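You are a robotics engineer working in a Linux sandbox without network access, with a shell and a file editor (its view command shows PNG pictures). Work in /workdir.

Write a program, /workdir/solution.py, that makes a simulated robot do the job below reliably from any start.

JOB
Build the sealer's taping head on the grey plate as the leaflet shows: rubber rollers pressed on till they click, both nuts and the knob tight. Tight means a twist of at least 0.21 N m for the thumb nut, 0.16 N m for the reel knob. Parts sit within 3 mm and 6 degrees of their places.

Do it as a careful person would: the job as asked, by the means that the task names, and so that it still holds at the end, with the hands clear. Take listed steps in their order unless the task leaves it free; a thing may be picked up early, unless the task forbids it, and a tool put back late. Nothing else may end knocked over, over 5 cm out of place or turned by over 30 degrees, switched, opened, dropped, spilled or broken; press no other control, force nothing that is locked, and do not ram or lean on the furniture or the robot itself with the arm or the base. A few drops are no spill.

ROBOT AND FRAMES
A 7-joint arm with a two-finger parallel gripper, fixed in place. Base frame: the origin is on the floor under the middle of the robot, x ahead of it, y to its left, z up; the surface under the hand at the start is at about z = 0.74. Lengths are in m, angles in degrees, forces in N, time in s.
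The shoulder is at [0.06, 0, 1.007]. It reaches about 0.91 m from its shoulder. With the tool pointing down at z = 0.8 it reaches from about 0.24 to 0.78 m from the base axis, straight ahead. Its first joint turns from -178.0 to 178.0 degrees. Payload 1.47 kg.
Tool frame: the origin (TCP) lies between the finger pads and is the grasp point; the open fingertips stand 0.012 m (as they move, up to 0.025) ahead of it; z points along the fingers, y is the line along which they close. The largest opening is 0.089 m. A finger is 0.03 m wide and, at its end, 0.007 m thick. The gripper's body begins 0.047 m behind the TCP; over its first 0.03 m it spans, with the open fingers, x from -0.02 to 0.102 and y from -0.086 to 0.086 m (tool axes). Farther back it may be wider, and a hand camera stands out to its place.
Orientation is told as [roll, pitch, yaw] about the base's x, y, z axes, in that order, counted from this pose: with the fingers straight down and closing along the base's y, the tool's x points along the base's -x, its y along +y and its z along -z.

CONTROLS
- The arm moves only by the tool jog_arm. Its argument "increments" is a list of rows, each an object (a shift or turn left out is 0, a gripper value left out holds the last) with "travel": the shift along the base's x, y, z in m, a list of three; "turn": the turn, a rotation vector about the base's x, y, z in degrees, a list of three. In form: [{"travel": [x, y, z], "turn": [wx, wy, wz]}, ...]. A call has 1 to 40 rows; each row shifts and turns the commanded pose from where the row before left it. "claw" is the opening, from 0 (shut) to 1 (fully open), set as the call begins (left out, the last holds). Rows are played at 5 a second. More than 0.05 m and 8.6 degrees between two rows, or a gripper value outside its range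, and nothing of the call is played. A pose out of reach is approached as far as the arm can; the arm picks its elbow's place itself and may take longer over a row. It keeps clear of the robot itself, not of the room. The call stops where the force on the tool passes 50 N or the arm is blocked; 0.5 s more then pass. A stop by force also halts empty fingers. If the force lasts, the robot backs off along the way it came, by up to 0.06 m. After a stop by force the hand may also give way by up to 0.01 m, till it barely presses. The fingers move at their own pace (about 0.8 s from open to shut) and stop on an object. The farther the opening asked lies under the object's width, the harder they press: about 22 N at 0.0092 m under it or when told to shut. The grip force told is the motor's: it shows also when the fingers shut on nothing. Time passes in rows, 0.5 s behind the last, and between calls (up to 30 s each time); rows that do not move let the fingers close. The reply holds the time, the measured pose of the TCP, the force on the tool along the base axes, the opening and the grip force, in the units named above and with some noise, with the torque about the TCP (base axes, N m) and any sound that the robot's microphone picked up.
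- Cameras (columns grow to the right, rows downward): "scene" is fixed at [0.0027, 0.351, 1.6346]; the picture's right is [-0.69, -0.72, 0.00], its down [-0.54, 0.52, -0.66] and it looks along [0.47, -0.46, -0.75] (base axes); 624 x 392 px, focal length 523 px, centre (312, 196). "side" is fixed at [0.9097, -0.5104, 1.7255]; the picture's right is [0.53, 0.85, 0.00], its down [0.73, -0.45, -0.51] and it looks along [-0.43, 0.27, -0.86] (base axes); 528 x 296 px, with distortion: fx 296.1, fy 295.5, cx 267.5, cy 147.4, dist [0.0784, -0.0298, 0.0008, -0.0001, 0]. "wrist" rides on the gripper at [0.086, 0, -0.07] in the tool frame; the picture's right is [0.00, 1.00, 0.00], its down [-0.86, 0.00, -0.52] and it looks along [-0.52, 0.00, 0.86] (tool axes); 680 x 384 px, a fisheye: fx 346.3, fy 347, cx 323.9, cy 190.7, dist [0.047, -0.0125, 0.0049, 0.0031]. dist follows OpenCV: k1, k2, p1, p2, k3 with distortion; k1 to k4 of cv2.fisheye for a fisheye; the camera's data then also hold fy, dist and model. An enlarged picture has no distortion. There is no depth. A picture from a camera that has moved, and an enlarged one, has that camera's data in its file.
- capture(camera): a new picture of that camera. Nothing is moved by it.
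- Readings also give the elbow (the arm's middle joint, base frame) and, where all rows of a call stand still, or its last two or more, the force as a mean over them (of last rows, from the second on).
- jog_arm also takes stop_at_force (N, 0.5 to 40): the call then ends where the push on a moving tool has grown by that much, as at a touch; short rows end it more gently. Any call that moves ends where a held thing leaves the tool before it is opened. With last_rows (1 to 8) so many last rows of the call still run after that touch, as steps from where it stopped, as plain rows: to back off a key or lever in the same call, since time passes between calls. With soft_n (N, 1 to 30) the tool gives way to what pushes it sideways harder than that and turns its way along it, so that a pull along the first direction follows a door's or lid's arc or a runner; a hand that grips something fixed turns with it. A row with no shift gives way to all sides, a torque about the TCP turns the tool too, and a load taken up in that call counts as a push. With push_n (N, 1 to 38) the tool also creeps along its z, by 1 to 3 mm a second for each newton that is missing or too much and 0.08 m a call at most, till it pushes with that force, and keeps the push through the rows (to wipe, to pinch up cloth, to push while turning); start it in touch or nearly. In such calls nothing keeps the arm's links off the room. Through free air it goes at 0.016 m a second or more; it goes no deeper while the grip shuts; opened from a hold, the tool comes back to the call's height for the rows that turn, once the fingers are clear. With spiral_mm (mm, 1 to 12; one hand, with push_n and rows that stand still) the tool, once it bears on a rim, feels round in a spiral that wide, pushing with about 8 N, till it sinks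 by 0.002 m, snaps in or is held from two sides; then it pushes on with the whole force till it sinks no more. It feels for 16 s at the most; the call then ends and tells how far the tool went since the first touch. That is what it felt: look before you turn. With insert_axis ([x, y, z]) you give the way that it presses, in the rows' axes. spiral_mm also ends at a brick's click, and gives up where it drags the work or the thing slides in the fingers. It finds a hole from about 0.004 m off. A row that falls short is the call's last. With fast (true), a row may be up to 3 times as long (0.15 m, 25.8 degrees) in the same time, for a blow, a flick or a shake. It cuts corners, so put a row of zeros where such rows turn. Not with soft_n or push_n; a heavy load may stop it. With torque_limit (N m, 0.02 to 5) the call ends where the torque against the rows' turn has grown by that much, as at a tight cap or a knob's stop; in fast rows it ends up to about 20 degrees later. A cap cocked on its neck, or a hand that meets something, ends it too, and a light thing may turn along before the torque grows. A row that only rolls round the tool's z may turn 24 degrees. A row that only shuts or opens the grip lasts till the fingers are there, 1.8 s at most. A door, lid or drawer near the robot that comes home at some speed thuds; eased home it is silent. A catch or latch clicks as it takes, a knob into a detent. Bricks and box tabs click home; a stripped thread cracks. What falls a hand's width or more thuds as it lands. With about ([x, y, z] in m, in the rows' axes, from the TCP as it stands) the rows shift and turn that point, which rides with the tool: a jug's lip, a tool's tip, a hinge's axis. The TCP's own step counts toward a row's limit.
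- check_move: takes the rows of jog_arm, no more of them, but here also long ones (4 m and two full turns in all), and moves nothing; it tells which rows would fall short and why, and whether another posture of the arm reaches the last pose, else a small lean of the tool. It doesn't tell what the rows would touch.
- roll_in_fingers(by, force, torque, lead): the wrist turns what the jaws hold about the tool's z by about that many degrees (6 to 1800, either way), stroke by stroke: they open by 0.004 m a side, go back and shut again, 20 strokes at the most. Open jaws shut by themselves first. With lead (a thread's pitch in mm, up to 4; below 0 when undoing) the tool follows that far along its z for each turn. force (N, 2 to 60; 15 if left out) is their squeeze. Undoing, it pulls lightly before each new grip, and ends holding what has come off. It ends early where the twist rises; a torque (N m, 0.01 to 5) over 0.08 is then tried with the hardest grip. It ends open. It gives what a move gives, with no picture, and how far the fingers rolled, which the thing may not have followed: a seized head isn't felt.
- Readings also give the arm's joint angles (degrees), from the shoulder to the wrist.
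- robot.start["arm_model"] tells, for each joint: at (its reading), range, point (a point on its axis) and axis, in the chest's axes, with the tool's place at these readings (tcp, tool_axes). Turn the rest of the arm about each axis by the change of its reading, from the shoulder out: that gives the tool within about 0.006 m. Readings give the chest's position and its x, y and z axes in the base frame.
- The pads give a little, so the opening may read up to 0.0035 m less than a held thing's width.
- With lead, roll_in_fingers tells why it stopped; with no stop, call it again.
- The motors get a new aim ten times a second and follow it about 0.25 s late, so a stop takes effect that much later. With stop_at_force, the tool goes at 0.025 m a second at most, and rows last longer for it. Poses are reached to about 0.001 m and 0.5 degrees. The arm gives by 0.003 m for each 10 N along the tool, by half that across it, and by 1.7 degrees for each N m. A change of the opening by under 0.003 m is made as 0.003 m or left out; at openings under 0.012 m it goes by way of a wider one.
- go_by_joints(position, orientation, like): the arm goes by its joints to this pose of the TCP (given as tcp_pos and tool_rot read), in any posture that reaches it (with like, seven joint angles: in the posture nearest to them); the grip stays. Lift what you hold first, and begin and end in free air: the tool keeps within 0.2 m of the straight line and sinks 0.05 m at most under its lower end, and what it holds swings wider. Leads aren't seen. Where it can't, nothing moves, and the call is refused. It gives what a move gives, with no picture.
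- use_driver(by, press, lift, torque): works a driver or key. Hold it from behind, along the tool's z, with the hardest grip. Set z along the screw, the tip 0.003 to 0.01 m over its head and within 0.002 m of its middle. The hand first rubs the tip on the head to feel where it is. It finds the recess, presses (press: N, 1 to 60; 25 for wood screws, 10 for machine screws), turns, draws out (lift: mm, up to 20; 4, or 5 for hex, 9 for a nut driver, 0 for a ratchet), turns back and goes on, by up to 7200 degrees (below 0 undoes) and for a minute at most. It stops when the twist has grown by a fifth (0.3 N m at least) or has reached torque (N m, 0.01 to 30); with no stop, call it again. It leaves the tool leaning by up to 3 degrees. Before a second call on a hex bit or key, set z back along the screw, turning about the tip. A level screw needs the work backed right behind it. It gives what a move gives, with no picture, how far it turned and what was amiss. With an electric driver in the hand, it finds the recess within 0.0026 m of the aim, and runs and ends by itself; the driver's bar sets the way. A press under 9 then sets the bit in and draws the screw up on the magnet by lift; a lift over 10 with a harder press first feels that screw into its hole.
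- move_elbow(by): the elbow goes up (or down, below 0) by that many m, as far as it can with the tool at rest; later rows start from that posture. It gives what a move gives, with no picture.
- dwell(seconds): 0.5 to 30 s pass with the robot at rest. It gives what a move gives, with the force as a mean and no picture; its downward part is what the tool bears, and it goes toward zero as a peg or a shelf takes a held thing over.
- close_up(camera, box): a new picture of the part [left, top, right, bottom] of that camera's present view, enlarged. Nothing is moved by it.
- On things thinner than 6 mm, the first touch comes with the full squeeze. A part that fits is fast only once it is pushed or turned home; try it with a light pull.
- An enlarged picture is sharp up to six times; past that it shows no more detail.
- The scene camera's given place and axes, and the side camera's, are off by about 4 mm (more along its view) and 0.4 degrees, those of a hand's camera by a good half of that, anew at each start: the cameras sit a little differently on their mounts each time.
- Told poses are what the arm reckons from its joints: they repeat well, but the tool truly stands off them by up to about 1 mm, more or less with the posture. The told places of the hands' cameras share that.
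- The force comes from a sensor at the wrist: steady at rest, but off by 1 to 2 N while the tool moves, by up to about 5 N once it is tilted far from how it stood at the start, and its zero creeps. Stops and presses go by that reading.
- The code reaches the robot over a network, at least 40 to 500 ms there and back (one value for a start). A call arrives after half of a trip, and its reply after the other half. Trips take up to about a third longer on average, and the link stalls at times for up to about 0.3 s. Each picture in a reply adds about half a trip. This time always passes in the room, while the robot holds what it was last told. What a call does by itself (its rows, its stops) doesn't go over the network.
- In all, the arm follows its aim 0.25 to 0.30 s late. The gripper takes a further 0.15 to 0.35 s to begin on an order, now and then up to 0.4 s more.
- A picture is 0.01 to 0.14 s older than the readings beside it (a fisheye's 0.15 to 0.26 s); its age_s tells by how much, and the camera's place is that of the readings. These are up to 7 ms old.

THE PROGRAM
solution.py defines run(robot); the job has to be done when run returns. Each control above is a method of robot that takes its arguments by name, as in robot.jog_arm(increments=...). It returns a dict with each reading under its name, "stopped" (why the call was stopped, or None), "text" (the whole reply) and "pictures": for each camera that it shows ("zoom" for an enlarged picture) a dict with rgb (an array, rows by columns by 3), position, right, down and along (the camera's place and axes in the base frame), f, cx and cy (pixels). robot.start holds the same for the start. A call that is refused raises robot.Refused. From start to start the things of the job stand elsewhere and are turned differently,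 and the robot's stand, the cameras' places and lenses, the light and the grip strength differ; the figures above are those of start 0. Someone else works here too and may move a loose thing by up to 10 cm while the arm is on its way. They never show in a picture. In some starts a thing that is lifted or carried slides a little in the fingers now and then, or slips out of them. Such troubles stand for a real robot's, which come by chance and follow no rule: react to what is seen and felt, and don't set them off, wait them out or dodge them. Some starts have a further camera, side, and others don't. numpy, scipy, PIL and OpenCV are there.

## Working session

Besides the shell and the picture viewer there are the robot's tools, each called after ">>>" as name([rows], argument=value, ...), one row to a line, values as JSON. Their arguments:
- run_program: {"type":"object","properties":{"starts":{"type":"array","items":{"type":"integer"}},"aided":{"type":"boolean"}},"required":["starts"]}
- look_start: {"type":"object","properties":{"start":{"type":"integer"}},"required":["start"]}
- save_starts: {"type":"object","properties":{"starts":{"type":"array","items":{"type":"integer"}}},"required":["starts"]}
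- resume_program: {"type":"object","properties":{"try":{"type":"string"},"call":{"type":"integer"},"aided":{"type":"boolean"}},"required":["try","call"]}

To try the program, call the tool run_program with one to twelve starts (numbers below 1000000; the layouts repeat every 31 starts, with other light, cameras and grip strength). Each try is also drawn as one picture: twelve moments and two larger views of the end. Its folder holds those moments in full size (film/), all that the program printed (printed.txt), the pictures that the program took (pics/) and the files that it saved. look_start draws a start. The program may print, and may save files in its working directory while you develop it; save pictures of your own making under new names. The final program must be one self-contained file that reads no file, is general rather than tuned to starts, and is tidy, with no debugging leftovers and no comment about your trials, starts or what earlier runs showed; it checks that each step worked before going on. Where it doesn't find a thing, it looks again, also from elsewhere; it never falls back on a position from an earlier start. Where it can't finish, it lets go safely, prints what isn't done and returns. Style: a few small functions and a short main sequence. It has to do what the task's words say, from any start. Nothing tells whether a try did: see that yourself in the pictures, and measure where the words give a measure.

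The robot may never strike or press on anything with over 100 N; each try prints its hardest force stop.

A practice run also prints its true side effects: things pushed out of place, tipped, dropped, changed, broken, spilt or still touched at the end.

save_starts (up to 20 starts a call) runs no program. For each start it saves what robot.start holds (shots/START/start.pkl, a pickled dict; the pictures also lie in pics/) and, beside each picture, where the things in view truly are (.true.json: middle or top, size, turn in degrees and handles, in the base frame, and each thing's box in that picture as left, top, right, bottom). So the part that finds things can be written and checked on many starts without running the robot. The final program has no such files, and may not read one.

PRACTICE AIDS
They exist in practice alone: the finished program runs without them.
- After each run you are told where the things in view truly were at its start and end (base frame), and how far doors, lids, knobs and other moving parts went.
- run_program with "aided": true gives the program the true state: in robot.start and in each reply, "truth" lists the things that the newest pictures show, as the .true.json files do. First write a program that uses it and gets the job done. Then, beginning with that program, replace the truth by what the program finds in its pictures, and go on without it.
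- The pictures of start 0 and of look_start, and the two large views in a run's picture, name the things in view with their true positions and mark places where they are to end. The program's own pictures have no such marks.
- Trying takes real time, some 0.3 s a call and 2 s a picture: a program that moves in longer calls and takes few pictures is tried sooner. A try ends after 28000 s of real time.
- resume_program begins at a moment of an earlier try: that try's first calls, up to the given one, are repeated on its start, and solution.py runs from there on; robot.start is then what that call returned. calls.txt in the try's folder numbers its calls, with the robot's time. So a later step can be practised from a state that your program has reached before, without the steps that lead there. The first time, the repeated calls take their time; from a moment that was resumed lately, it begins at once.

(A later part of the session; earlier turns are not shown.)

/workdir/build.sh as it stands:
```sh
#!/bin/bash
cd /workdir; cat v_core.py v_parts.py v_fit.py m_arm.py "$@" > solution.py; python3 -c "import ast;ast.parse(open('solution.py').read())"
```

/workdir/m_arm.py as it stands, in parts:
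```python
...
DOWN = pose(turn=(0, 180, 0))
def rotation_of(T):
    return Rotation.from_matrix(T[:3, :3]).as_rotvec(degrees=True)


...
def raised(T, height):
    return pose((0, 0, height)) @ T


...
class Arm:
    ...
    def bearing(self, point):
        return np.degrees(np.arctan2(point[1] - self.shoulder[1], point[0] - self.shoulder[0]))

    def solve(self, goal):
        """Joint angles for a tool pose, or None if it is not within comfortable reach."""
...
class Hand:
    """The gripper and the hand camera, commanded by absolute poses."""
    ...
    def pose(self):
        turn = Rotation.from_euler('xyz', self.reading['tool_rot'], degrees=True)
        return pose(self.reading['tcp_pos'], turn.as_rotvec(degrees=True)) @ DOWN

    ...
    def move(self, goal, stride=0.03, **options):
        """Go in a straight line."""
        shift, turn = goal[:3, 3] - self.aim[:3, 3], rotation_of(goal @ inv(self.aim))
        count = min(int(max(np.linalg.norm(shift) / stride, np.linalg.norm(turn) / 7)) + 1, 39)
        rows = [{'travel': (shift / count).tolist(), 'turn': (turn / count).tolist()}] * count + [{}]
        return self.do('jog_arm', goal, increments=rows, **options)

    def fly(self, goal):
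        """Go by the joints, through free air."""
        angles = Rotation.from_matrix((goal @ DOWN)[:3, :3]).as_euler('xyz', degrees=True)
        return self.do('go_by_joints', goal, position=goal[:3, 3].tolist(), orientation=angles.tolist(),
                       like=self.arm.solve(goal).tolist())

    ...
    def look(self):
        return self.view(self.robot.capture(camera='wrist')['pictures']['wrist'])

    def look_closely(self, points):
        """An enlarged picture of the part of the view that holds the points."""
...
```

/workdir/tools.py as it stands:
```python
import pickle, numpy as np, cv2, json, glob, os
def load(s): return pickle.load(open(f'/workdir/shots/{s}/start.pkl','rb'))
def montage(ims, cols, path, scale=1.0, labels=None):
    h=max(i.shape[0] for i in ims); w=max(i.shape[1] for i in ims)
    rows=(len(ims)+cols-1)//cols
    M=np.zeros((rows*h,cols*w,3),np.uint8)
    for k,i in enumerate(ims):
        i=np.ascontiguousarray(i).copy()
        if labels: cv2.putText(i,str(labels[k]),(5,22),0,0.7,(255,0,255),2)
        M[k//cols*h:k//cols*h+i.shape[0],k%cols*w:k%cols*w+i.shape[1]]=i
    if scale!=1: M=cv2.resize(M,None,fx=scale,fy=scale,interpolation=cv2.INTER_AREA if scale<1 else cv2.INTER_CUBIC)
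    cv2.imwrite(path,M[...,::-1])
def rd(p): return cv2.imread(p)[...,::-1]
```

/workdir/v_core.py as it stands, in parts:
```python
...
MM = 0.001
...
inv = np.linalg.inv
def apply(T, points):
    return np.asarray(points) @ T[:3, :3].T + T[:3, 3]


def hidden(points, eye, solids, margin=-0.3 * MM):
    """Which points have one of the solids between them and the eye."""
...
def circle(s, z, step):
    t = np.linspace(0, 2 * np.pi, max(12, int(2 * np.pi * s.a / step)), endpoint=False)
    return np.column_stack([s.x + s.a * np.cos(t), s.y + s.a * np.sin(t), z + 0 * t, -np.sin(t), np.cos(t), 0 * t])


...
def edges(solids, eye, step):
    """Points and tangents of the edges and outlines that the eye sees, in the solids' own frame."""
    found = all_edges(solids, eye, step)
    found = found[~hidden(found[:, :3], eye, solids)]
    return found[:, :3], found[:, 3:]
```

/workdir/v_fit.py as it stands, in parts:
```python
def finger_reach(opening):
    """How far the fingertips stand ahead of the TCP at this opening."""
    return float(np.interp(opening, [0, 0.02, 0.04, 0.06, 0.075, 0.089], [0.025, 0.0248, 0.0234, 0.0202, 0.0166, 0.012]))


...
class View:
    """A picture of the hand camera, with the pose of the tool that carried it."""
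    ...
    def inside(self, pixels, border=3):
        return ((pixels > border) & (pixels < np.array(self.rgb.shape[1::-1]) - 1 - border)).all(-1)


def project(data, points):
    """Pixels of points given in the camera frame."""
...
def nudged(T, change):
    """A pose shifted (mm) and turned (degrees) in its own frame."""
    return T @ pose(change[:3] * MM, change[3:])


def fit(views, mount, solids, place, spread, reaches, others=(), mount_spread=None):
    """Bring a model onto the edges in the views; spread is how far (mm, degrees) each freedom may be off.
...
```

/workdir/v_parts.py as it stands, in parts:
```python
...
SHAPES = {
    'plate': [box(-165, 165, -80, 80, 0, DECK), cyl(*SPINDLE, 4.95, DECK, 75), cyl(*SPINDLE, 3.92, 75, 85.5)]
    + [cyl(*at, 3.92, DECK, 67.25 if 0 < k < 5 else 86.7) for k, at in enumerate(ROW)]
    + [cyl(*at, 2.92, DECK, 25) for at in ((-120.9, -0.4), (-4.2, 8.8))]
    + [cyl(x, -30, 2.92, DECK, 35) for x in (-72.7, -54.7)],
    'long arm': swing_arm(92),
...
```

```bash
cd /workdir && cut -c1-330 runs/011_start0/log.txt | sed 's/\[.none.\]//' | grep -v "fly\|still\|hover\|lift\|over \|open" | head -90
```

```text
['plate', 'long arm', 'short arm', 'knurled roller', 'guide roller', 'spacer', 'spacer', 'brush', 'cover', 'hub', 'tape', 'red roller', 'red roller', 'nut', 'nut', 'knob']
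calib [ 471.55 -201.21  739.73    0.02    0.    -84.48] [ 1.42  0.22 -2.6  -0.02 -0.12 -0.07] 0.6576497453012471
long arm seen [-0.97  0.1  -0.12 -0.01  0.01  0.29] 0.8317399617590823
    down | None | F [0.1, 0.3, -0.1] T [-0.03, 0.02, 0.0] w 0.0341 0.0 z 0.7984 err [-0.33 -0.28  0.3   0.01 -0.01  0.19] | ["joints allow a turn about the tool's z of: [210.0, -180.0]"]
    grip | None | F [0.3, 0.1, -0.1] T [-0.03, 0.0, 0.01] w 0.018 22.3 z 0.7985 err [-0.24 -0.23  0.2   0.11  0.09  0.19] | ['mean force: [0.16, 0.13, 0.0]', "joints allow a turn about the tool's z of: [210.0, -180.0]"]
long arm in hand [ 0.77  0.1  -0.69 -0.34  0.29 -0.29] 0.7468354430379747
plate [ 0.12 -0.31  0.03 -0.   -0.    0.02] 0.6272189349112426
    aim | None | F [0.5, 0.1, -1.0] T [-0.02, 0.03, 0.0] w 0.018 22.1 z 0.8711 err [ 0.77 -0.45  0.4  -0.09  0.04  0.04] | ["joints allow a turn about the tool's z of: [270.0, -80.0]"]
    insert | stopped in row 4: the force on the tool changed by as much as was asked; the commanded pose now lies on the row's line, as far along as the tool got | F [-0.5, 0.3, 0.3] T [-0.03, -0.02, 0.0] w 0.018 21.9 z 0.8106 err [ 0.  0.  0.  0. -0. -0.] | ["joints allow a turn about the tool's z of: [310.0, -80.0]", "stopped 
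   left [-0.19 -0.04  1.5  -0.04  0.09 -0.04]
   truth [{'name': 'long swing arm', 'centre': [0.46, -0.081, 0.782], 'size': [0.114, 0.022, 0.06], 'yaw': 176.0, 'tilt': 0, 'foot_top_z': [0.752, 0.812]}]
short arm seen [-0.39  0.66 -0.06 -0.02  0.01 -0.4 ] 0.7535934291581109
    down | None | F [0.3, 0.1, -0.2] T [0.0, 0.04, 0.0] w 0.0343 0.1 z 0.7991 err [ 0.11 -0.61 -0.34  0.11  0.28  0.1 ] | ["joints allow a turn about the tool's z of: [280.0, -120.0]"]
    grip | None | F [0.4, 0.1, -0.1] T [-0.01, 0.04, 0.01] w 0.018 22.4 z 0.7991 err [ 0.11 -0.61 -0.34  0.11  0.28  0.1 ] | ['mean force: [0.4, -0.01, -0.15]', "joints allow a turn about the tool's z of: [280.0, -120.0]"]
short arm in hand [ 1.15 -0.18 -0.84 -0.32  0.24  0.18] 0.726027397260274
plate [-0.07 -0.06 -0.01  0.   -0.    0.01] 0.6950904392764858
    aim | None | F [0.1, 0.0, -1.1] T [0.01, -0.01, 0.0] w 0.018 22.3 z 0.872 err [ 0.32 -0.03  0.13  0.06 -0.17 -0.06] | ["joints allow a turn about the tool's z of: [310.0, -50.0]"]
    insert | stopped in row 4: the force on the tool changed by as much as was asked; the commanded pose now lies on the row's line, as far along as the tool got | F [-0.1, 0.2, 0.7] T [0.0, 0.04, 0.0] w 0.018 22.3 z 0.811 err [-0.  0.  0.  0. -0. -0.] | ["joints allow a turn about the tool's z of: [340.0, -50.0]", "stopped in r
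   left [ 0.12  0.27  1.27  0.17 -0.06  0.06]
   truth [{'name': 'short swing arm', 'centre': [0.481, -0.196, 0.782], 'size': [0.096, 0.022, 0.06], 'yaw': -162.0, 'tilt': 0, 'foot_top_z': [0.752, 0.812]}]
knurled roller seen [-1.   -0.42 -0.04  0.   -0.    0.  ] 0.7717391304347826
    down | None | F [0.4, -0.4, 0.0] T [0.06, 0.06, 0.01] w 0.0385 0.1 z 0.798 err [ 0.04  0.45 -0.38  0.1   0.2  -0.1 ] | ["joints allow a turn about the tool's z of: [70.0, -290.0]"]
    grip | None | F [0.7, -0.4, 0.1] T [0.06, 0.05, 0.01] w 0.022 21.5 z 0.798 err [ 0.04  0.45 -0.38  0.2   0.1  -0.1 ] | ['mean force: [0.49, -0.36, -0.03]', "joints allow a turn about the tool's z of: [70.0, -290.0]"]
knurled roller in hand [ 0.24 -0.21 -0.22  0.29  0.33  0.  ] 0.5844155844155844
plate [ 0.61  0.24 -0.01 -0.   -0.    0.  ] 0.75177304964539
    aim | None | F [0.2, -0.2, -1.1] T [0.03, 0.02, 0.0] w 0.022 21.9 z 0.8703 err [ 0.07 -0.25  0.1   0.02 -0.19  0.02] | ["joints allow a turn about the tool's z of: [290.0, -60.0]"]
    insert | stopped in row 1: the force on the tool changed by as much as was asked; the commanded pose now lies on the row's line, as far along as the tool got | F [0.0, 0.5, -1.2] T [-0.06, 0.02, -0.01] w 0.022 21.9 z 0.8642 err [ 0. -0.  0.  0.  0.  0.] | ["joints allow a turn about the tool's z of: [290.0, -60.0]", "stopped
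   left [-0.29 -0.22 56.2  -0.02 -0.19 -0.02]
    spiral | stopped in row 5: it sank and bears again, or is held from two sides; the commanded pose is now the measured one | F [0.3, -0.2, 0.1] T [0.02, 0.05, 0.01] w 0.022 21.9 z 0.8091 err [-0.  0. -0. -0.  0. -0.] | ['mean force: [-0.97, 1.56, 5.02]', "joints allow a turn about the tool's z of: [330.0, -70.0]", 'the tool w
   left [-1.38 -2.25  1.09  0.98  0.11 -0.42]
   truth [{'name': 'knurled roller', 'centre': [0.507, -0.118, 0.779], 'size': [0.022, 0.022, 0.055], 'yaw': -85.0, 'tilt': 0, 'foot_top_z': [0.752, 0.807]}]
guide roller seen [-0.72  0.08 -0.04 -0.   -0.    0.  ] 0.8604651162790697
    down | None | F [-0.3, 0.4, 0.1] T [-0.05, -0.05, 0.01] w 0.0341 0.0 z 0.7978 err [-0.06  0.33 -0.03 -0.1  -0.1  -0.2 ] | ["joints allow a turn about the tool's z of: [90.0, -310.0]"]
    grip | None | F [-0.1, 0.3, 0.2] T [-0.04, -0.03, 0.0] w 0.0187 21.6 z 0.7979 err [-0.06  0.33 -0.13 -0.1  -0.1  -0.2 ] | ['mean force: [-0.19, 0.27, 0.17]', "joints allow a turn about the tool's z of: [90.0, -310.0]"]
guide roller in hand [ 0.43 -0.26 -0.2  -0.04  0.18  0.  ] 0.7083333333333334
plate [ 1.03 -1.07  0.02  0.   -0.    0.01] 0.7794117647058824
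    aim | None | F [0.5, 0.5, -0.2] T [-0.07, 0.07, -0.01] w 0.0187 22.4 z 0.8699 err [-0.32 -0.49  0.4  -0.14  0.27  0.13] | ["joints allow a turn about the tool's z of: [290.0, -60.0]"]
    insert | stopped in row 1: the force on the tool changed by as much as was asked; the commanded pose now lies on the row's line, as far along as the tool got | F [0.0, 0.5, 0.2] T [-0.01, 0.01, 0.0] w 0.0187 22.4 z 0.8645 err [-0.  0.  0. -0. -0.  0.] | ["joints allow a turn about the tool's z of: [290.0, -60.0]", "stopped i
   left [-1.05 -0.33 56.6   0.04  0.27 -0.13]
    spiral | stopped in row 5: it sank and bears again, or is held from two sides; the commanded pose is now the measured one | F [-0.4, 0.5, 0.7] T [0.01, 0.01, 0.0] w 0.0187 21.8 z 0.81 err [ 0.  0.  0. -0.  0. -0.] | ['mean force: [-0.73, 1.14, 3.28]', "joints allow a turn about the tool's z of: [330.0, -70.0]", 'the tool wen
   left [-1.41 -1.26  2.11 -0.16 -0.23 -0.13]
   truth [{'name': 'guide roller', 'centre': [0.511, -0.151, 0.779], 'size': [0.019, 0.019, 0.055], 'yaw': -84.0, 'tilt': 0, 'foot_top_z': [0.752, 0.807]}]
spacer seen [-1.9  -0.45 -0.02  0.   -0.    0.  ] 0.8253012048192772
    down | None | F [0.2, 0.1, 0.0] T [0.0, 0.03, -0.01] w 0.0308 0.0 z 0.801 err [-0.02  0.11 -0.18  0.1   0.    0.1 ] | ["joints allow a turn about the tool's z of: [20.0, -320.0]"]
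    grip | None | F [0.0, 0.0, 0.0] T [-0.01, 0.0, 0.0] w 0.0161 22.0 z 0.8009 err [ 0.06  0.17 -0.08  0.1   0.    0.1 ] | ['mean force: [0.12, 0.09, -0.03]', "joints allow a turn about the tool's z of: [20.0, -320.0]"]
spacer in hand [ 0.9  -0.09  0.37  0.82  0.46  0.  ] 0.6417910447761194
plate [-0.57 -1.53 -0.   -0.   -0.    0.06] 0.5515021459227468
    aim | None | F [0.2, 0.4, -0.5] T [-0.05, 0.02, 0.0] w 0.0161 22.0 z 0.8923 err [-0.5  -0.22  0.01  0.09 -0.05  0.19] | ["joints allow a turn about the tool's z of: [270.0, -70.0]"]
    insert | stopped in row 4: the force on the tool changed by as much as was asked; the commanded pose now lies on the row's line, as far along as the tool got | F [-0.3, -0.1, 0.9] T [0.02, 0.02, 0.01] w 0.0161 22.3 z 0.8127 err [ 0.  0.  0. -0.  0.  0.] | ["joints allow a turn about the tool's z of: [320.0, -70.0]", "stopped
   left [ 0.12 -0.58  2.4  -0.09 -0.05 -0.19]
   truth [{'name': 'spacer tube', 'centre': [0.501, -0.05, 0.781], 'size': [0.016, 0.016, 0.058], 'yaw': -84.0, 'tilt': 0, 'foot_top_z': [0.752, 0.81]}, {'name': 'spacer tube', 'centre': [0.652, -0.111, 0.769], 'size': [0.016, 0.016, 0.058], 'yaw': 155.0, 'tilt': 0, 'foot_top_z': [0.74, 0.798]}]
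spacer seen [-0.79  0.94 -0.02 -0.   -0.    0.  ] 0.8734939759036144
    down | None | F [0.3, 0.1, 0.2] T [-0.01, 0.02, 0.0] w 0.0319 0.0 z 0.8005 err [-0.34  0.51  0.32  0.1   0.1   0.1 ] | ["joints allow a turn about the tool's z of: [190.0, -220.0]"]
    grip | None | F [0.1, 0.2, 0.4] T [-0.01, -0.02, 0.0] w 0.0161 21.5 z 0.8014 err [-0.32  0.06 -0.58  0.1   0.1   0.1 ] | ['mean force: [0.03, 0.2, 0.19]', "joints allow a turn about the tool's z of: [190.0, -220.0]"]
spacer in hand [ 0.25 -0.81  0.01  0.18  0.2   0.  ] 0.6060606060606061
plate [ 0.82 -0.82  0.01 -0.   -0.    0.01] 0.8382978723404255
    aim | None | F [0.1, 0.2, -0.2] T [-0.02, 0.0, 0.01] w 0.0161 21.7 z 0.8929 err [0.53 0.17 0.25 0.13 0.08 0.23] | ["joints allow a turn about the tool's z of: [300.0, -50.0]"]
    insert | stopped in row 4: the force on the tool changed by as much as was asked; the commanded pose now lies on the row's line, as far along as the tool got | F [0.0, 1.2, 0.5] T [-0.06, 0.05, 0.01] w 0.0161 21.8 z 0.8133 err [ 0.  0.  0.  0. -0. -0.] | ["joints allow a turn about the tool's z of: [330.0, -60.0]", "stopped 
   left [-0.83 -0.95  2.15 -0.03  0.08 -0.23]
   truth [{'name': 'spacer tube', 'centre': [0.501, -0.05, 0.781], 'size': [0.016, 0.016, 0.058], 'yaw': -84.0, 'tilt': 0, 'foot_top_z': [0.752, 0.81]}, {'name': 'spacer tube', 'centre': [0.517, -0.219, 0.781], 'size': [0.016, 0.016, 0.058], 'yaw': -85.0, 'tilt': 0, 'foot_top_z': [0.752, 0.81]}]
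    down | None | F [0.1, 0.1, 0.2] T [0.0, 0.0, -0.01] w 0.0561 0.0 z 0.7651 err [-0.53 -0.11  0.15 -0.01 -0.12 -0.14] | ["joints allow a turn about the tool's z of: [150.0, -210.0]"]
    grip | None | F [-0.1, 0.1, 0.3] T [0.01, -0.02, -0.02] w 0.04 21.9 z 0.7654 err [-0.54 -0.01 -0.15 -0.11 -0.12 -0.04] | ['mean force: [-0.07, 0.18, 0.59]', "joints allow a turn about the tool's z of: [150.0, -210.0]"]
plate [ 0.29 -1.1   0.01 -0.    0.    0.03] 0.56
    aim | None | F [0.4, 0.0, -0.9] T [-0.05, 0.03, -0.01] w 0.04 21.6 z 0.858 err [ 0.21 -0.05 -0.16 -0.   -0.23  0.06] | ["joints allow a turn about the tool's z of: [290.0, -60.0]"]
    insert | stopped in row 2: the force on the tool changed by as much as was asked; the commanded pose now lies on the row's line, as far along as the tool got | F [0.1, 0.2, 1.0] T [-0.04, 0.03, -0.01] w 0.04 21.6 z 0.8406 err [ 0.  0.  0. -0. -0.  0.] | ["joints allow a turn about the tool's z of: [330.0, -60.0]", "stopped i
   left [ 0.46  1.08  6.76  0.2   0.07 -0.06]
    spiral | None | F [-0.8, 0.6, 3.9] T [0.08, 0.06, 0.0] w 0.04 21.4 z 0.8379 err [ 0.  0.  0.  0. -0.  0.] | ['mean force: [-0.52, -0.83, 6.89]', "joints allow a turn about the tool's z of: [330.0, -60.0]", 'the tool went since the first touch: [0.0066, 0.0042, -0.0026]']
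   left [-3.34  8.15  4.09 -0.41  0.97  0.54]
nut seen [ 0.42 -0.47 -0.01  0.    0.    0.  ] 0.503448275862069
    down | None | F [0.5, 0.1, 0.3] T [0.0, 0.06, -0.01] w 0.0436 0.0 z 0.7667 err [ 0.18  0.13 -0.47  0.    0.2  -0.1 ] | ["joints allow a turn about the tool's z of: [340.0, -80.0]"]
    grip | None | F [0.2, 0.1, 0.3] T [0.01, 0.04, -0.01] w 0.0279 22.0 z 0.7666 err [ 0.23  0.   -0.37  0.    0.2  -0.1 ] | ['mean force: [0.31, 0.08, 0.24]', "joints allow a turn about the tool's z of: [340.0, -80.0]"]
nut in hand [-0.49 -0.88 -0.46  0.18 -0.12  0.  ] 0.35537190082644626
plate [ 0.03 -0.07  0.    0.    0.    0.  ] 0.15
    aim | None | F [0.2, 0.2, 0.0] T [-0.01, 0.03, -0.01] w 0.0279 21.6 z 0.8593 err [-0.35  0.02 -0.46 -0.17 -0.04  0.02] | ["joints allow a turn about the tool's z of: [280.0, -70.0]"]
    insert | stopped in row 1: the force on the tool changed by as much as was asked; the commanded pose now lies on the row's line, as far along as the tool got | F [-0.1, -0.2, 0.8] T [0.06, 0.02, 0.0] w 0.0279 22.0 z 0.8545 err [ 0. -0.  0.  0.  0. -0.] | ["joints allow a turn about the tool's z of: [280.0, -70.0]", "stopped 
   left [ 0.35 -0.09 14.66  0.17 -0.04 -0.02]
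    roll | the grip shut on nothing | F [0.3, 0.0, 0.5] T [0.04, 0.05, 0.0] w 0.0 15.8 z 0.8521 err [ 0. -0.  0. -0. -0. -0.] | ['mean force: [0.21, -0.28, 0.97]', 'fingers rolled: 260.0', 'strokes: 2', 'stopped: the grip shut on nothing']
   left [ -0.86   0.56  12.26  -0.7   -0.31 -80.12]
    roll | the jaws are shut, and hold nothing | F [0.5, -0.1, 0.3] T [0.03, 0.05, -0.01] w 0.0 16.2 z 0.8521 err [ 0. -0.  0. -0. -0. -0.] | ['mean force: [0.35, -0.02, 0.26]', 'fingers rolled: 0.0', 'strokes: 0', 'stopped: the jaws are shut, and hold nothing']
   left [ -0.86   0.56  12.26  -0.7   -0.31 -80.12]
    roll | the jaws are shut, and hold nothing | F [0.4, -0.1, 0.2] T [0.03, 0.04, -0.01] w 0.0 15.9 z 0.8521 err [ 0. -0.  0. -0. -0. -0.] | ['mean force: [0.37, -0.08, 0.25]', 'fingers rolled: 0.0', 'strokes: 0', 'stopped: the jaws are shut, and hold nothing']
   left [ -0.86   0.56  12.26  -0.7   -0.31 -80.12]
   truth [{'name': 'thumb nut', 'centre': [0.691, -0.5, 0.747], 'size': [0.028, 0.028, 0.015], 'yaw': -18.0, 'tilt': 0, 'foot_top_z': [0.74, 0.755]}, {'name': 'thumb nut', 'centre': [0.704, -0.146, 0.754], 'size': [0.028, 0.028, 0.015], 'yaw': -168.0, 'tilt': 90, 'foot_top_z': [0.735, 0.773]}]
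```

View /workdir/runs/011_start0/film.png

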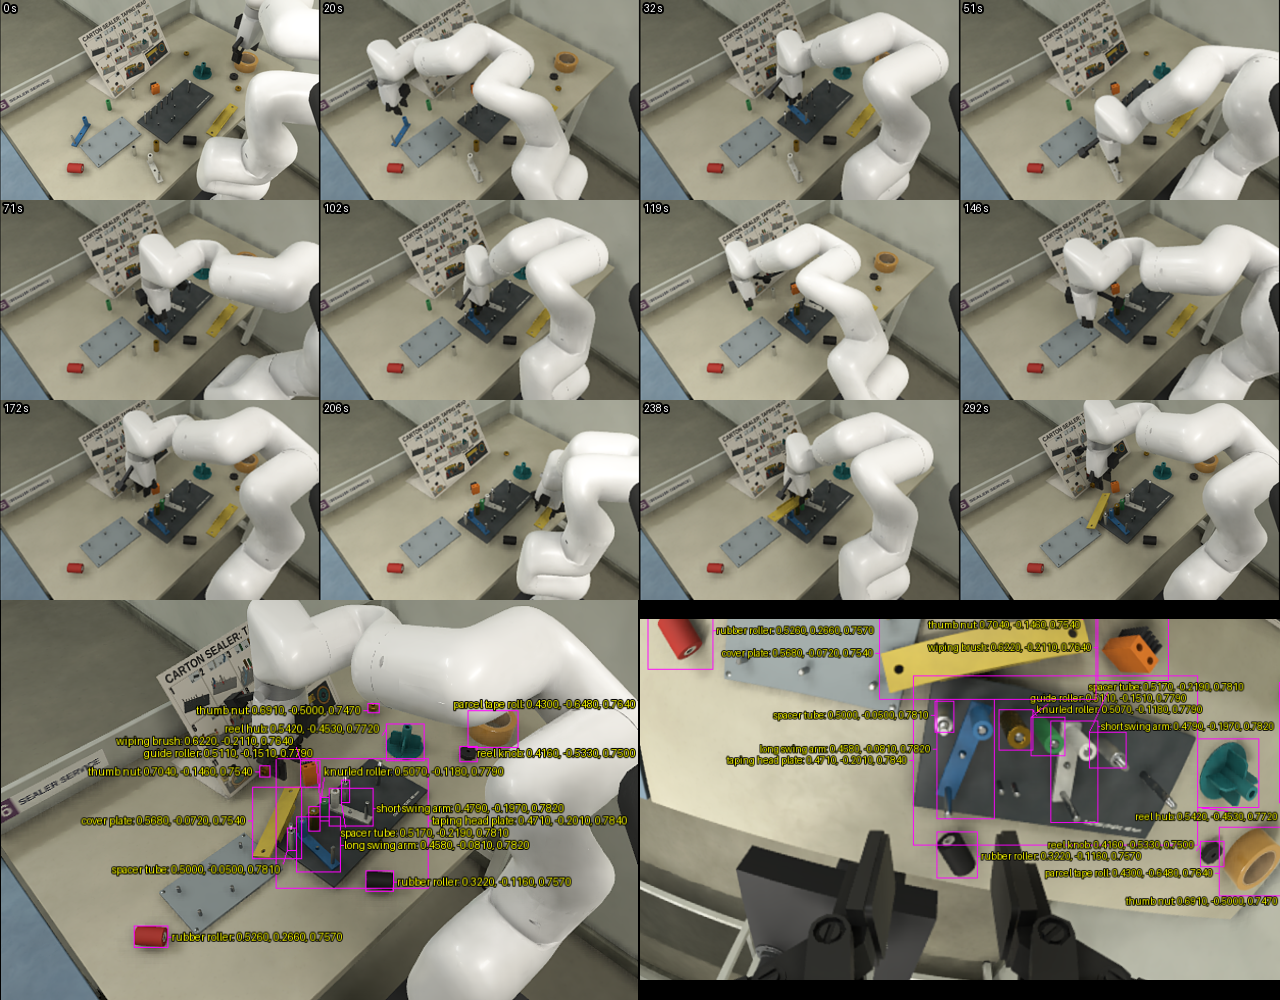

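```bash
cd /workdir && grep -A12 "cover seen" runs/011_start0/log.txt | cut -c1-200; python3 -c "
from tools import *
d='runs/011_start0/'
montage([rd(d+n+'.jpg') for n in ['seen_cover','over_cover','over_knurled roller','over_guide roller','over_nut','over_long arm']],3,'tmp/a.png',0.9)"
```

```text
cover seen [-0.51  0.3  -0.15 -0.01  0.02 -0.14] 0.6701030927835051
    down | None | F [0.1, 0.1, 0.2] T [0.0, 0.0, -0.01] w 0.0561 0.0 z 0.7651 err [-0.53 -0.11  0.15 -0.01 -0.12 -0.14] | ["joints allow a turn about the tool's z of: [150.0, -210.0]"]
    grip | None | F [-0.1, 0.1, 0.3] T [0.01, -0.02, -0.02] w 0.04 21.9 z 0.7654 err [-0.54 -0.01 -0.15 -0.11 -0.12 -0.04] | ['mean force: [-0.07, 0.18, 0.59]', "joints allow a turn about the tool's z
    lift | None | F [0.0, 0.2, -0.9] T [0.04, 0.01, -0.01] w 0.04 21.9 z 0.9355 err [ 0.11 -0.32 -0.25 -0.11 -0.22 -0.14] | ["joints allow a turn about the tool's z of: [150.0, -250.0]"]
    over | None | F [0.0, 0.2, -0.9] T [-0.08, -0.01, -0.01] w 0.04 21.3 z 0.8682 err [-0.15 -0.16  0.1   0.02 -0.19  0.16] | ["joints allow a turn about the tool's z of: [290.0, -60.0]"]
cover in hand [-0.15 -0.86 -0.53  0.32 -0.33 -0.37] 0.27014218009478674
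plate [ 0.29 -1.1   0.01 -0.    0.    0.03] 0.56
    aim | None | F [0.4, 0.0, -0.9] T [-0.05, 0.03, -0.01] w 0.04 21.6 z 0.858 err [ 0.21 -0.05 -0.16 -0.   -0.23  0.06] | ["joints allow a turn about the tool's z of: [290.0, -60.0]"]
    insert | stopped in row 2: the force on the tool changed by as much as was asked; the commanded pose now lies on the row's line, as far along as the tool got | F [0.1, 0.2, 1.0] T [-0.04, 0.03, -0
   left [ 0.46  1.08  6.76  0.2   0.07 -0.06]
    spiral | None | F [-0.8, 0.6, 3.9] T [0.08, 0.06, 0.0] w 0.04 21.4 z 0.8379 err [ 0.  0.  0.  0. -0.  0.] | ['mean force: [-0.52, -0.83, 6.89]', "joints allow a turn about the tool's z of: [330.0,
   left [-3.34  8.15  4.09 -0.41  0.97  0.54]
    open | None | F [0.1, -0.3, 0.1] T [0.05, 0.0, -0.01] w 0.0517 0.1 z 0.8379 err [ 0.   0.   0.  -0.   0.   0.1] | ['mean force: [0.09, -0.2, 0.2]', "joints allow a turn about the tool's z of: [330
```

View /workdir/tmp/a.png

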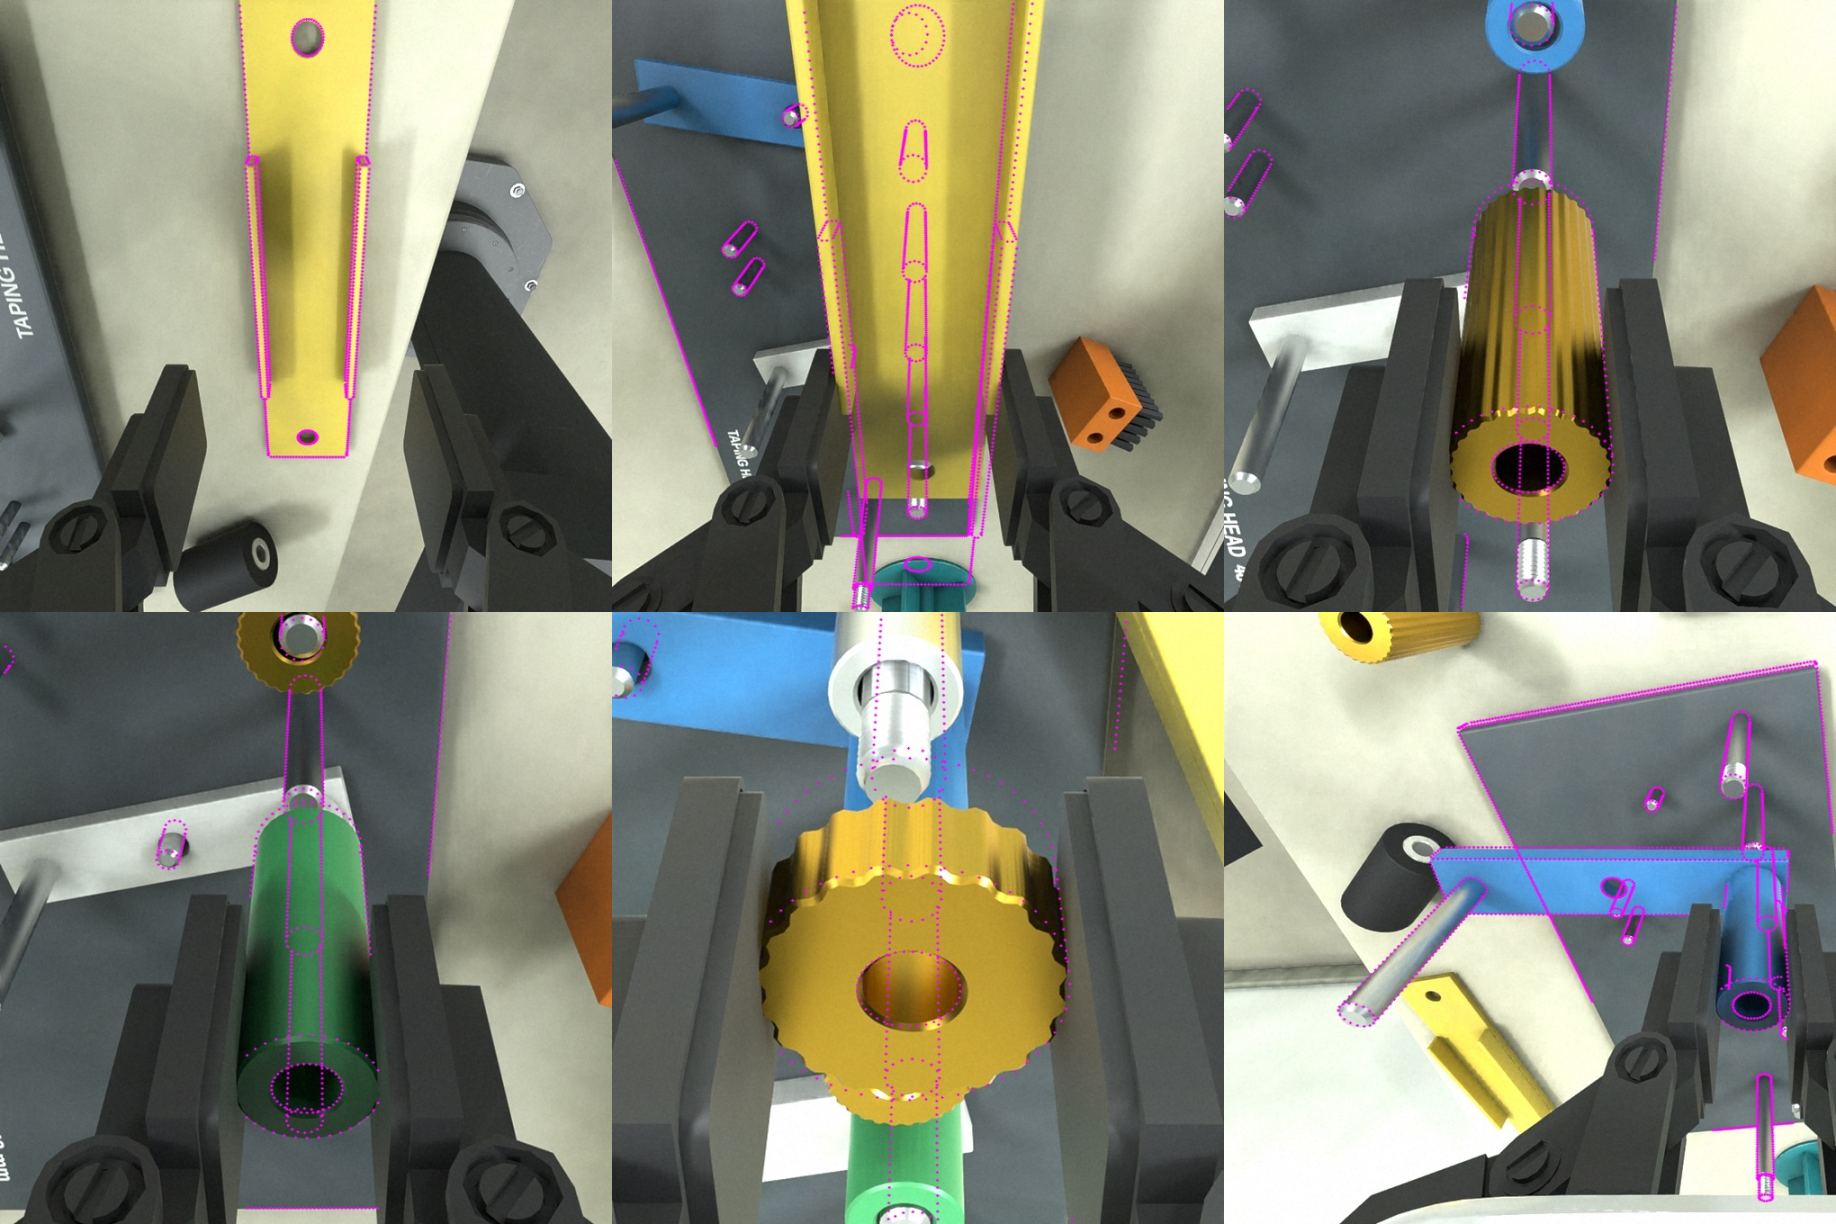

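```bash
cd /workdir && ls runs/011_start0/pics | tr '\n' ' ' | cut -c1-1500; echo; cat runs/011_start0/pics/$(ls runs/011_start0/pics | grep zoom.json | head -1); sed -n '100,120p' runs/011_start0/calls.txt | tr '\n' ';'; ls runs/011_start0/film; cat runs/011_start0/printed.txt | tail -5
```

```text
000_scene.json 000_scene.png 000_side.json 000_side.png 000_wrist.json 000_wrist.png 003_wrist.json 003_wrist.png 007_wrist.json 007_wrist.png 010_wrist.json 010_wrist.png 014_wrist.json 014_wrist.png 018_zoom.json 018_zoom.png 027_zoom.json 027_zoom.png 033_wrist.json 033_wrist.png 037_zoom.json 037_zoom.png 046_zoom.json 046_zoom.png 052_wrist.json 052_wrist.png 056_zoom.json 056_zoom.png 065_zoom.json 065_zoom.png 072_wrist.json 072_wrist.png 076_zoom.json 076_zoom.png 085_zoom.json 085_zoom.png 092_wrist.json 092_wrist.png 096_zoom.json 096_zoom.png 105_zoom.json 105_zoom.png 111_wrist.json 111_wrist.png 114_zoom.json 114_zoom.png 122_zoom.json 122_zoom.png 128_wrist.json 128_wrist.png 131_zoom.json 131_zoom.png 140_zoom.json 140_zoom.png 147_wrist.json 147_wrist.png 150_zoom.json 150_zoom.png 158_zoom.json 158_zoom.png 167_wrist.json 167_wrist.png 

{"position": [0.7421, 0.1659, 0.9396], "right": [0.4536, -0.8912, -0.0019], "down": [-0.763, -0.3894, 0.5159], "along": [-0.4605, -0.2326, -0.8566], "f": 796.9, "cx": 576.2, "cy": 417.1, "age_s": 0.219}100 190.7 s jog_arm;101 194.9 s jog_arm;102 197.2 s jog_arm;103 199.2 s jog_arm;104 199.3 s capture;105 203.0 s go_by_joints;106 204.6 s jog_arm;107 204.6 s close_up;108 205.9 s jog_arm;109 208.3 s jog_arm;110 210.7 s jog_arm;111 212.7 s jog_arm;112 216.2 s go_by_joints;113 218.0 s jog_arm;114 218.0 s close_up;115 219.4 s jog_arm;116 221.2 s jog_arm;117 238.3 s jog_arm;118 240.9 s jog_arm;119 243.0 s jog_arm;120 243.1 s capture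;00_0s.png
01_20s.png
02_32s.png
03_51s.png
04_71s.png
05_102s.png
06_119s.png
07_146s.png
08_172s.png
09_206s.png
10_238s.png
11_292s.png
```

```bash
cd /workdir && cat > t_common.py <<'E'

import pickle
np.set_printoptions(precision=2,suppress=True,linewidth=200)
LOG=open('log.txt','w',buffering=1)
def log(*a): print(*a,file=LOG)
def vec(T): return np.r_[T[:3,3]/MM,rotation_of(T)]
def rep(h,tag):
    r=h.reading; log('   ',tag,'|',(r['stopped'] or '')[:70],'| F',r['force'],'T',r['torque'],'w',r['gripper_width'],r['grip_force'],'z',r['tcp_pos'][2],'|',[l[:90] for l in r['text'].split('\n') if l.split(':')[0] not in ('clock','tcp_pos','tool_rot','force','torque','gripper_width','grip_force','joint angles','elbow','chest position','chest axes') and not l.startswith(('joints allow','stopped in'))])
E
cat > t_e2.py <<'E'
def run(robot):
    h=Hand(robot); out=[]
    h.move(raised(h.aim,.05),claw=1)
    def shot(tag,p,tilt,az,dist,size):
        p=np.array(p); b=h.arm.bearing(p)
        for a in az:
            C=pose(p,(0,0,b+a))@pose(turn=(0,180-tilt,0))@pose(turn=(0,0,90))@pose((0,0,-dist))
            for C2 in (C,C@pose(turn=(0,0,180))):
                g=C2@inv(h.mount)
                if g[2,2]<-.5 and g[2,3]>.80 and h.arm.solve(g) is not None and h.arm.solve(raised(g,.1)) is not None and g[2,0]<.8:
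                    break
            else: log(tag,a,'no'); continue
            h.fly(raised(g,.1)); h.move(g,stop_at_force=5); rep(h,tag)
            v=h.look_closely(p+np.array([[-1,-1,-1],[1,1,1],[1,-1,0],[-1,1,0]])*size); out.append((tag,v.data,v.tool,h.opening))
            h.move(raised(g,.1))
    shot('nut',(0.704,-0.146,0.754),15,(180,),.2,.012)
    shot('knob',(.416,-.533,.75),62,(90,-90),.24,.02)
    shot('asm',(.507,-.125,.78),62,(0,60),.27,.05)
    shot('edge',(.41,-.35,.746),65,(0,60),.27,.03)
    pickle.dump((h.mount,out),open('log.pkl','wb'))
E
./build.sh t_common.py t_e2.py
cat > off.py <<'E'
from tools import *
exec(''.join(open(f'/workdir/{n}.py').read() for n in ['v_core','v_parts','v_fit','m_arm']))
np.set_printoptions(precision=2,suppress=True,linewidth=200)
def vec(T): return np.r_[T[:3,3]/MM,rotation_of(T)]
def pic(path):
    d=json.load(open(path+'.json')); d['rgb']=np.ascontiguousarray(rd(path+'.png')); return d
def draw(v,mount,things,step=.0015):
    im=v.data['rgb'].copy()
    for S,P in things:
        tc=inv(v.tool@mount)@P
        p,_=edges(S,inv(tc)[:3,3],step); p=p[~hidden(apply(mount@tc,p),mount[:3,3],v.fingers,.0007)]
        for u in project(v.data,apply(tc,p)):
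            if v.inside(u): cv2.circle(im,(int(u[0]*8),int(u[1]*8)),7,(255,0,255),-1,cv2.LINE_AA,3)
    return im
E
python3 - <<'E'
from off import *
s=load(0); h=Hand(type('R',(),{'start':s}))
M=nudged(h.mount,np.array([1.42,.22,-2.6,-.02,-.12,-.07]))
v=View(pic('runs/011_start0/pics/140_zoom'),np.eye(4),.04)
G=pose((0,0,.002+finger_reach(.04)))@DOWN
R=[]
for dx in range(-50,51,10):
  for p in range(-30,31,10):
    P,_,sh=fit([v],M,SHAPES['cover'],inv(G)@pose((dx*MM,0,0),(0,p,0)),(10,1,5,1,10,1),(5,3,2,1,.7))
    R.append((sh,vec(G@P),P))
R.sort(key=lambda r:-r[0])
for r in R[:4]: print(r[:2])
cv2.imwrite('tmp/a.png',draw(v,M,[(SHAPES['cover'],R[0][2])])[...,::-1])
E
```

```text
(np.float64(0.8114035087719298), array([-53.48,  -0.74,  -0.55,   0.03,   0.08,   0.02]))
(np.float64(0.5918367346938775), array([-36.7 ,  -0.62,   0.15,  -0.01,  -1.21,   0.23]))
(np.float64(0.559040590405904), array([-31.13,  -0.76,  -0.71,  -0.11,   0.31,   0.01]))
(np.float64(0.5366300366300366), array([-26.01,  -0.61,   0.25,  -0.01,  -1.95,   0.11]))
```

>>> resume_program(try="011_start0", call=138)

```text
start 0: the program ran to its end; ended at 340 s after 21 calls; force stops 0; side effects: none; picture: runs/012_start0/film.png
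truly, at the start (base frame, m): taping head plate middle [0.472, -0.201, 0.784], turned -84.0 degrees; long swing arm middle [0.645, 0.169, 0.77], turned 117.0 degrees; short swing arm middle [0.327, 0.064, 0.77], turned 162.0 degrees; knurled roller middle [0.387, -0.001, 0.767], turned 75.0 degrees; guide roller middle [0.673, 0.007, 0.767], turned 72.0 degrees; spacer tube middle [0.429, 0.073, 0.769], turned 41.0 degrees; spacer tube middle [0.652, -0.111, 0.769], turned 155.0 degrees; wiping brush middle [0.614, -0.204, 0.764], turned 73.0 degrees; cover plate middle [0.3, -0.297, 0.748], turned 98.0 degrees; reel hub middle [0.542, -0.453, 0.772], turned -61.0 degrees; parcel tape roll middle [0.43, -0.648, 0.764], turned -97.0 degrees; rubber roller middle [0.526, 0.266, 0.757], turned 131.0 degrees; rubber roller middle [0.322, -0.116, 0.757], turned -54.0 degrees; thumb nut middle [0.691, -0.5, 0.747], turned -18.0 degrees; thumb nut middle [0.357, -0.486, 0.747], turned -112.0 degrees; reel knob middle [0.416, -0.533, 0.75], turned 74.0 degrees
truly, at the end (base frame, m): taping head plate middle [0.471, -0.201, 0.784], turned -84.0 degrees; long swing arm middle [0.458, -0.081, 0.782], turned 177.0 degrees; short swing arm middle [0.479, -0.197, 0.782], turned -162.0 degrees; knurled roller middle [0.507, -0.118, 0.779], turned -85.0 degrees; guide roller middle [0.511, -0.151, 0.779], turned -78.0 degrees; spacer tube middle [0.5, -0.05, 0.781], turned -86.0 degrees; spacer tube middle [0.517, -0.219, 0.781], turned -85.0 degrees; wiping brush middle [0.622, -0.211, 0.764], turned 68.0 degrees; cover plate middle [0.568, -0.072, 0.754], turned -61.0 degrees; reel hub middle [0.542, -0.453, 0.772], turned -61.0 degrees; parcel tape roll middle [0.43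, -0.648, 0.764], turned -97.0 degrees; rubber roller middle [0.526, 0.266, 0.757], turned 131.0 degrees; rubber roller middle [0.322, -0.116, 0.757], turned -54.0 degrees; thumb nut middle [0.691, -0.5, 0.747], turned -18.0 degrees; thumb nut middle [0.704, -0.146, 0.754], turned -168.0 degrees; reel knob middle [0.416, -0.533, 0.75], turned 74.0 degrees
```

```bash
cd /workdir && cut -c1-150 runs/012_start0/log.txt; python3 - <<'E'
from off import *
M,L=pickle.load(open('runs/012_start0/log.pkl','rb'))
montage([l[1]['rgb'] for l in L],3,'tmp/a.png',0.75,[l[0] for l in L])
E
cat > t_e3.py <<'E'
def run(robot):
    h=Hand(robot); out=[]
    def snap(tag): rep(h,tag); out.append(h.look().data['rgb'])
    snap('grip'); h.move(raised(h.aim,.03)); snap('3cm'); h.move(raised(h.aim,.14)); snap('17cm')
    g=pose((.51,-.135,1.0),(0,0,-84))@DOWN; h.fly(g); snap('fly')
    pickle.dump(out,open('log.pkl','wb'))
E
./build.sh t_common.py t_e3.py
```

```text
    nut |  | F [0.8, 0.1, -0.8] T [-0.01, 0.07, -0.01] w 0.0889 0.1 z 0.8559 | []
    knob |  | F [0.4, 0.6, -0.4] T [-0.04, 0.02, -0.04] w 0.0889 0.1 z 0.8459 | []
    knob |  | F [0.4, -1.1, 0.4] T [0.18, 0.02, -0.09] w 0.0889 0.0 z 0.8463 | []
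asm 0 no
    asm |  | F [0.2, 0.8, -0.2] T [-0.09, 0.01, -0.04] w 0.0889 0.1 z 0.8903 | []
edge 0 no
    edge |  | F [0.7, 0.1, -0.8] T [0.0, 0.02, -0.01] w 0.0889 0.1 z 0.8495 | []
```

>>> resume_program(try="011_start0", call=110)

```text
start 0: the program crashed; ended at 211 s after 0 calls; force stops 0; side effects: head cover is still touched; picture: runs/013_start0/film.png
truly, at the start (base frame, m): taping head plate middle [0.472, -0.201, 0.784], turned -84.0 degrees; long swing arm middle [0.645, 0.169, 0.77], turned 117.0 degrees; short swing arm middle [0.327, 0.064, 0.77], turned 162.0 degrees; knurled roller middle [0.387, -0.001, 0.767], turned 75.0 degrees; guide roller middle [0.673, 0.007, 0.767], turned 72.0 degrees; spacer tube middle [0.429, 0.073, 0.769], turned 41.0 degrees; spacer tube middle [0.652, -0.111, 0.769], turned 155.0 degrees; wiping brush middle [0.614, -0.204, 0.764], turned 73.0 degrees; cover plate middle [0.3, -0.297, 0.748], turned 98.0 degrees; reel hub middle [0.542, -0.453, 0.772], turned -61.0 degrees; parcel tape roll middle [0.43, -0.648, 0.764], turned -97.0 degrees; rubber roller middle [0.526, 0.266, 0.757], turned 131.0 degrees; rubber roller middle [0.322, -0.116, 0.757], turned -54.0 degrees; thumb nut middle [0.691, -0.5, 0.747], turned -18.0 degrees; thumb nut middle [0.357, -0.486, 0.747], turned -112.0 degrees; reel knob middle [0.416, -0.533, 0.75], turned 74.0 degrees
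truly, at the end (base frame, m): taping head plate middle [0.471, -0.201, 0.784], turned -84.0 degrees; long swing arm middle [0.459, -0.081, 0.782], turned 177.0 degrees; short swing arm middle [0.48, -0.196, 0.782], turned -162.0 degrees; knurled roller middle [0.507, -0.118, 0.779], turned -85.0 degrees; guide roller middle [0.511, -0.151, 0.779], turned -84.0 degrees; spacer tube middle [0.501, -0.05, 0.781], turned -84.0 degrees; spacer tube middle [0.517, -0.219, 0.781], turned -85.0 degrees; wiping brush middle [0.614, -0.204, 0.764], turned 73.0 degrees; cover plate middle [0.307, -0.351, 0.748], turned 98.0 degrees; reel hub middle [0.542, -0.453, 0.772], turned -61.0 degrees; parcel tape roll middle [0.43, -0.648, 0.764], turned -97.0 degrees; rubber roller middle [0.526, 0.266, 0.757], turned 131.0 degrees; rubber roller middle [0.322, -0.116, 0.757], turned -54.0 degrees; thumb nut middle [0.691, -0.5, 0.747], turned -18.0 degrees; thumb nut middle [0.357, -0.486, 0.747], turned -112.0 degrees; reel knob middle [0.416, -0.533, 0.75], turned 74.0 degrees
Traceback (most recent call last):
  File "solution.py", line 381, in run
    h=Hand(robot); out=[]
  File "solution.py", line 323, in __init__
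    self.lens = robot.start['pictures']['wrist']
                ~~~~~~~~~~~~~~~~~~~~~~~^^^^^^^^^
KeyError: 'wrist'
```

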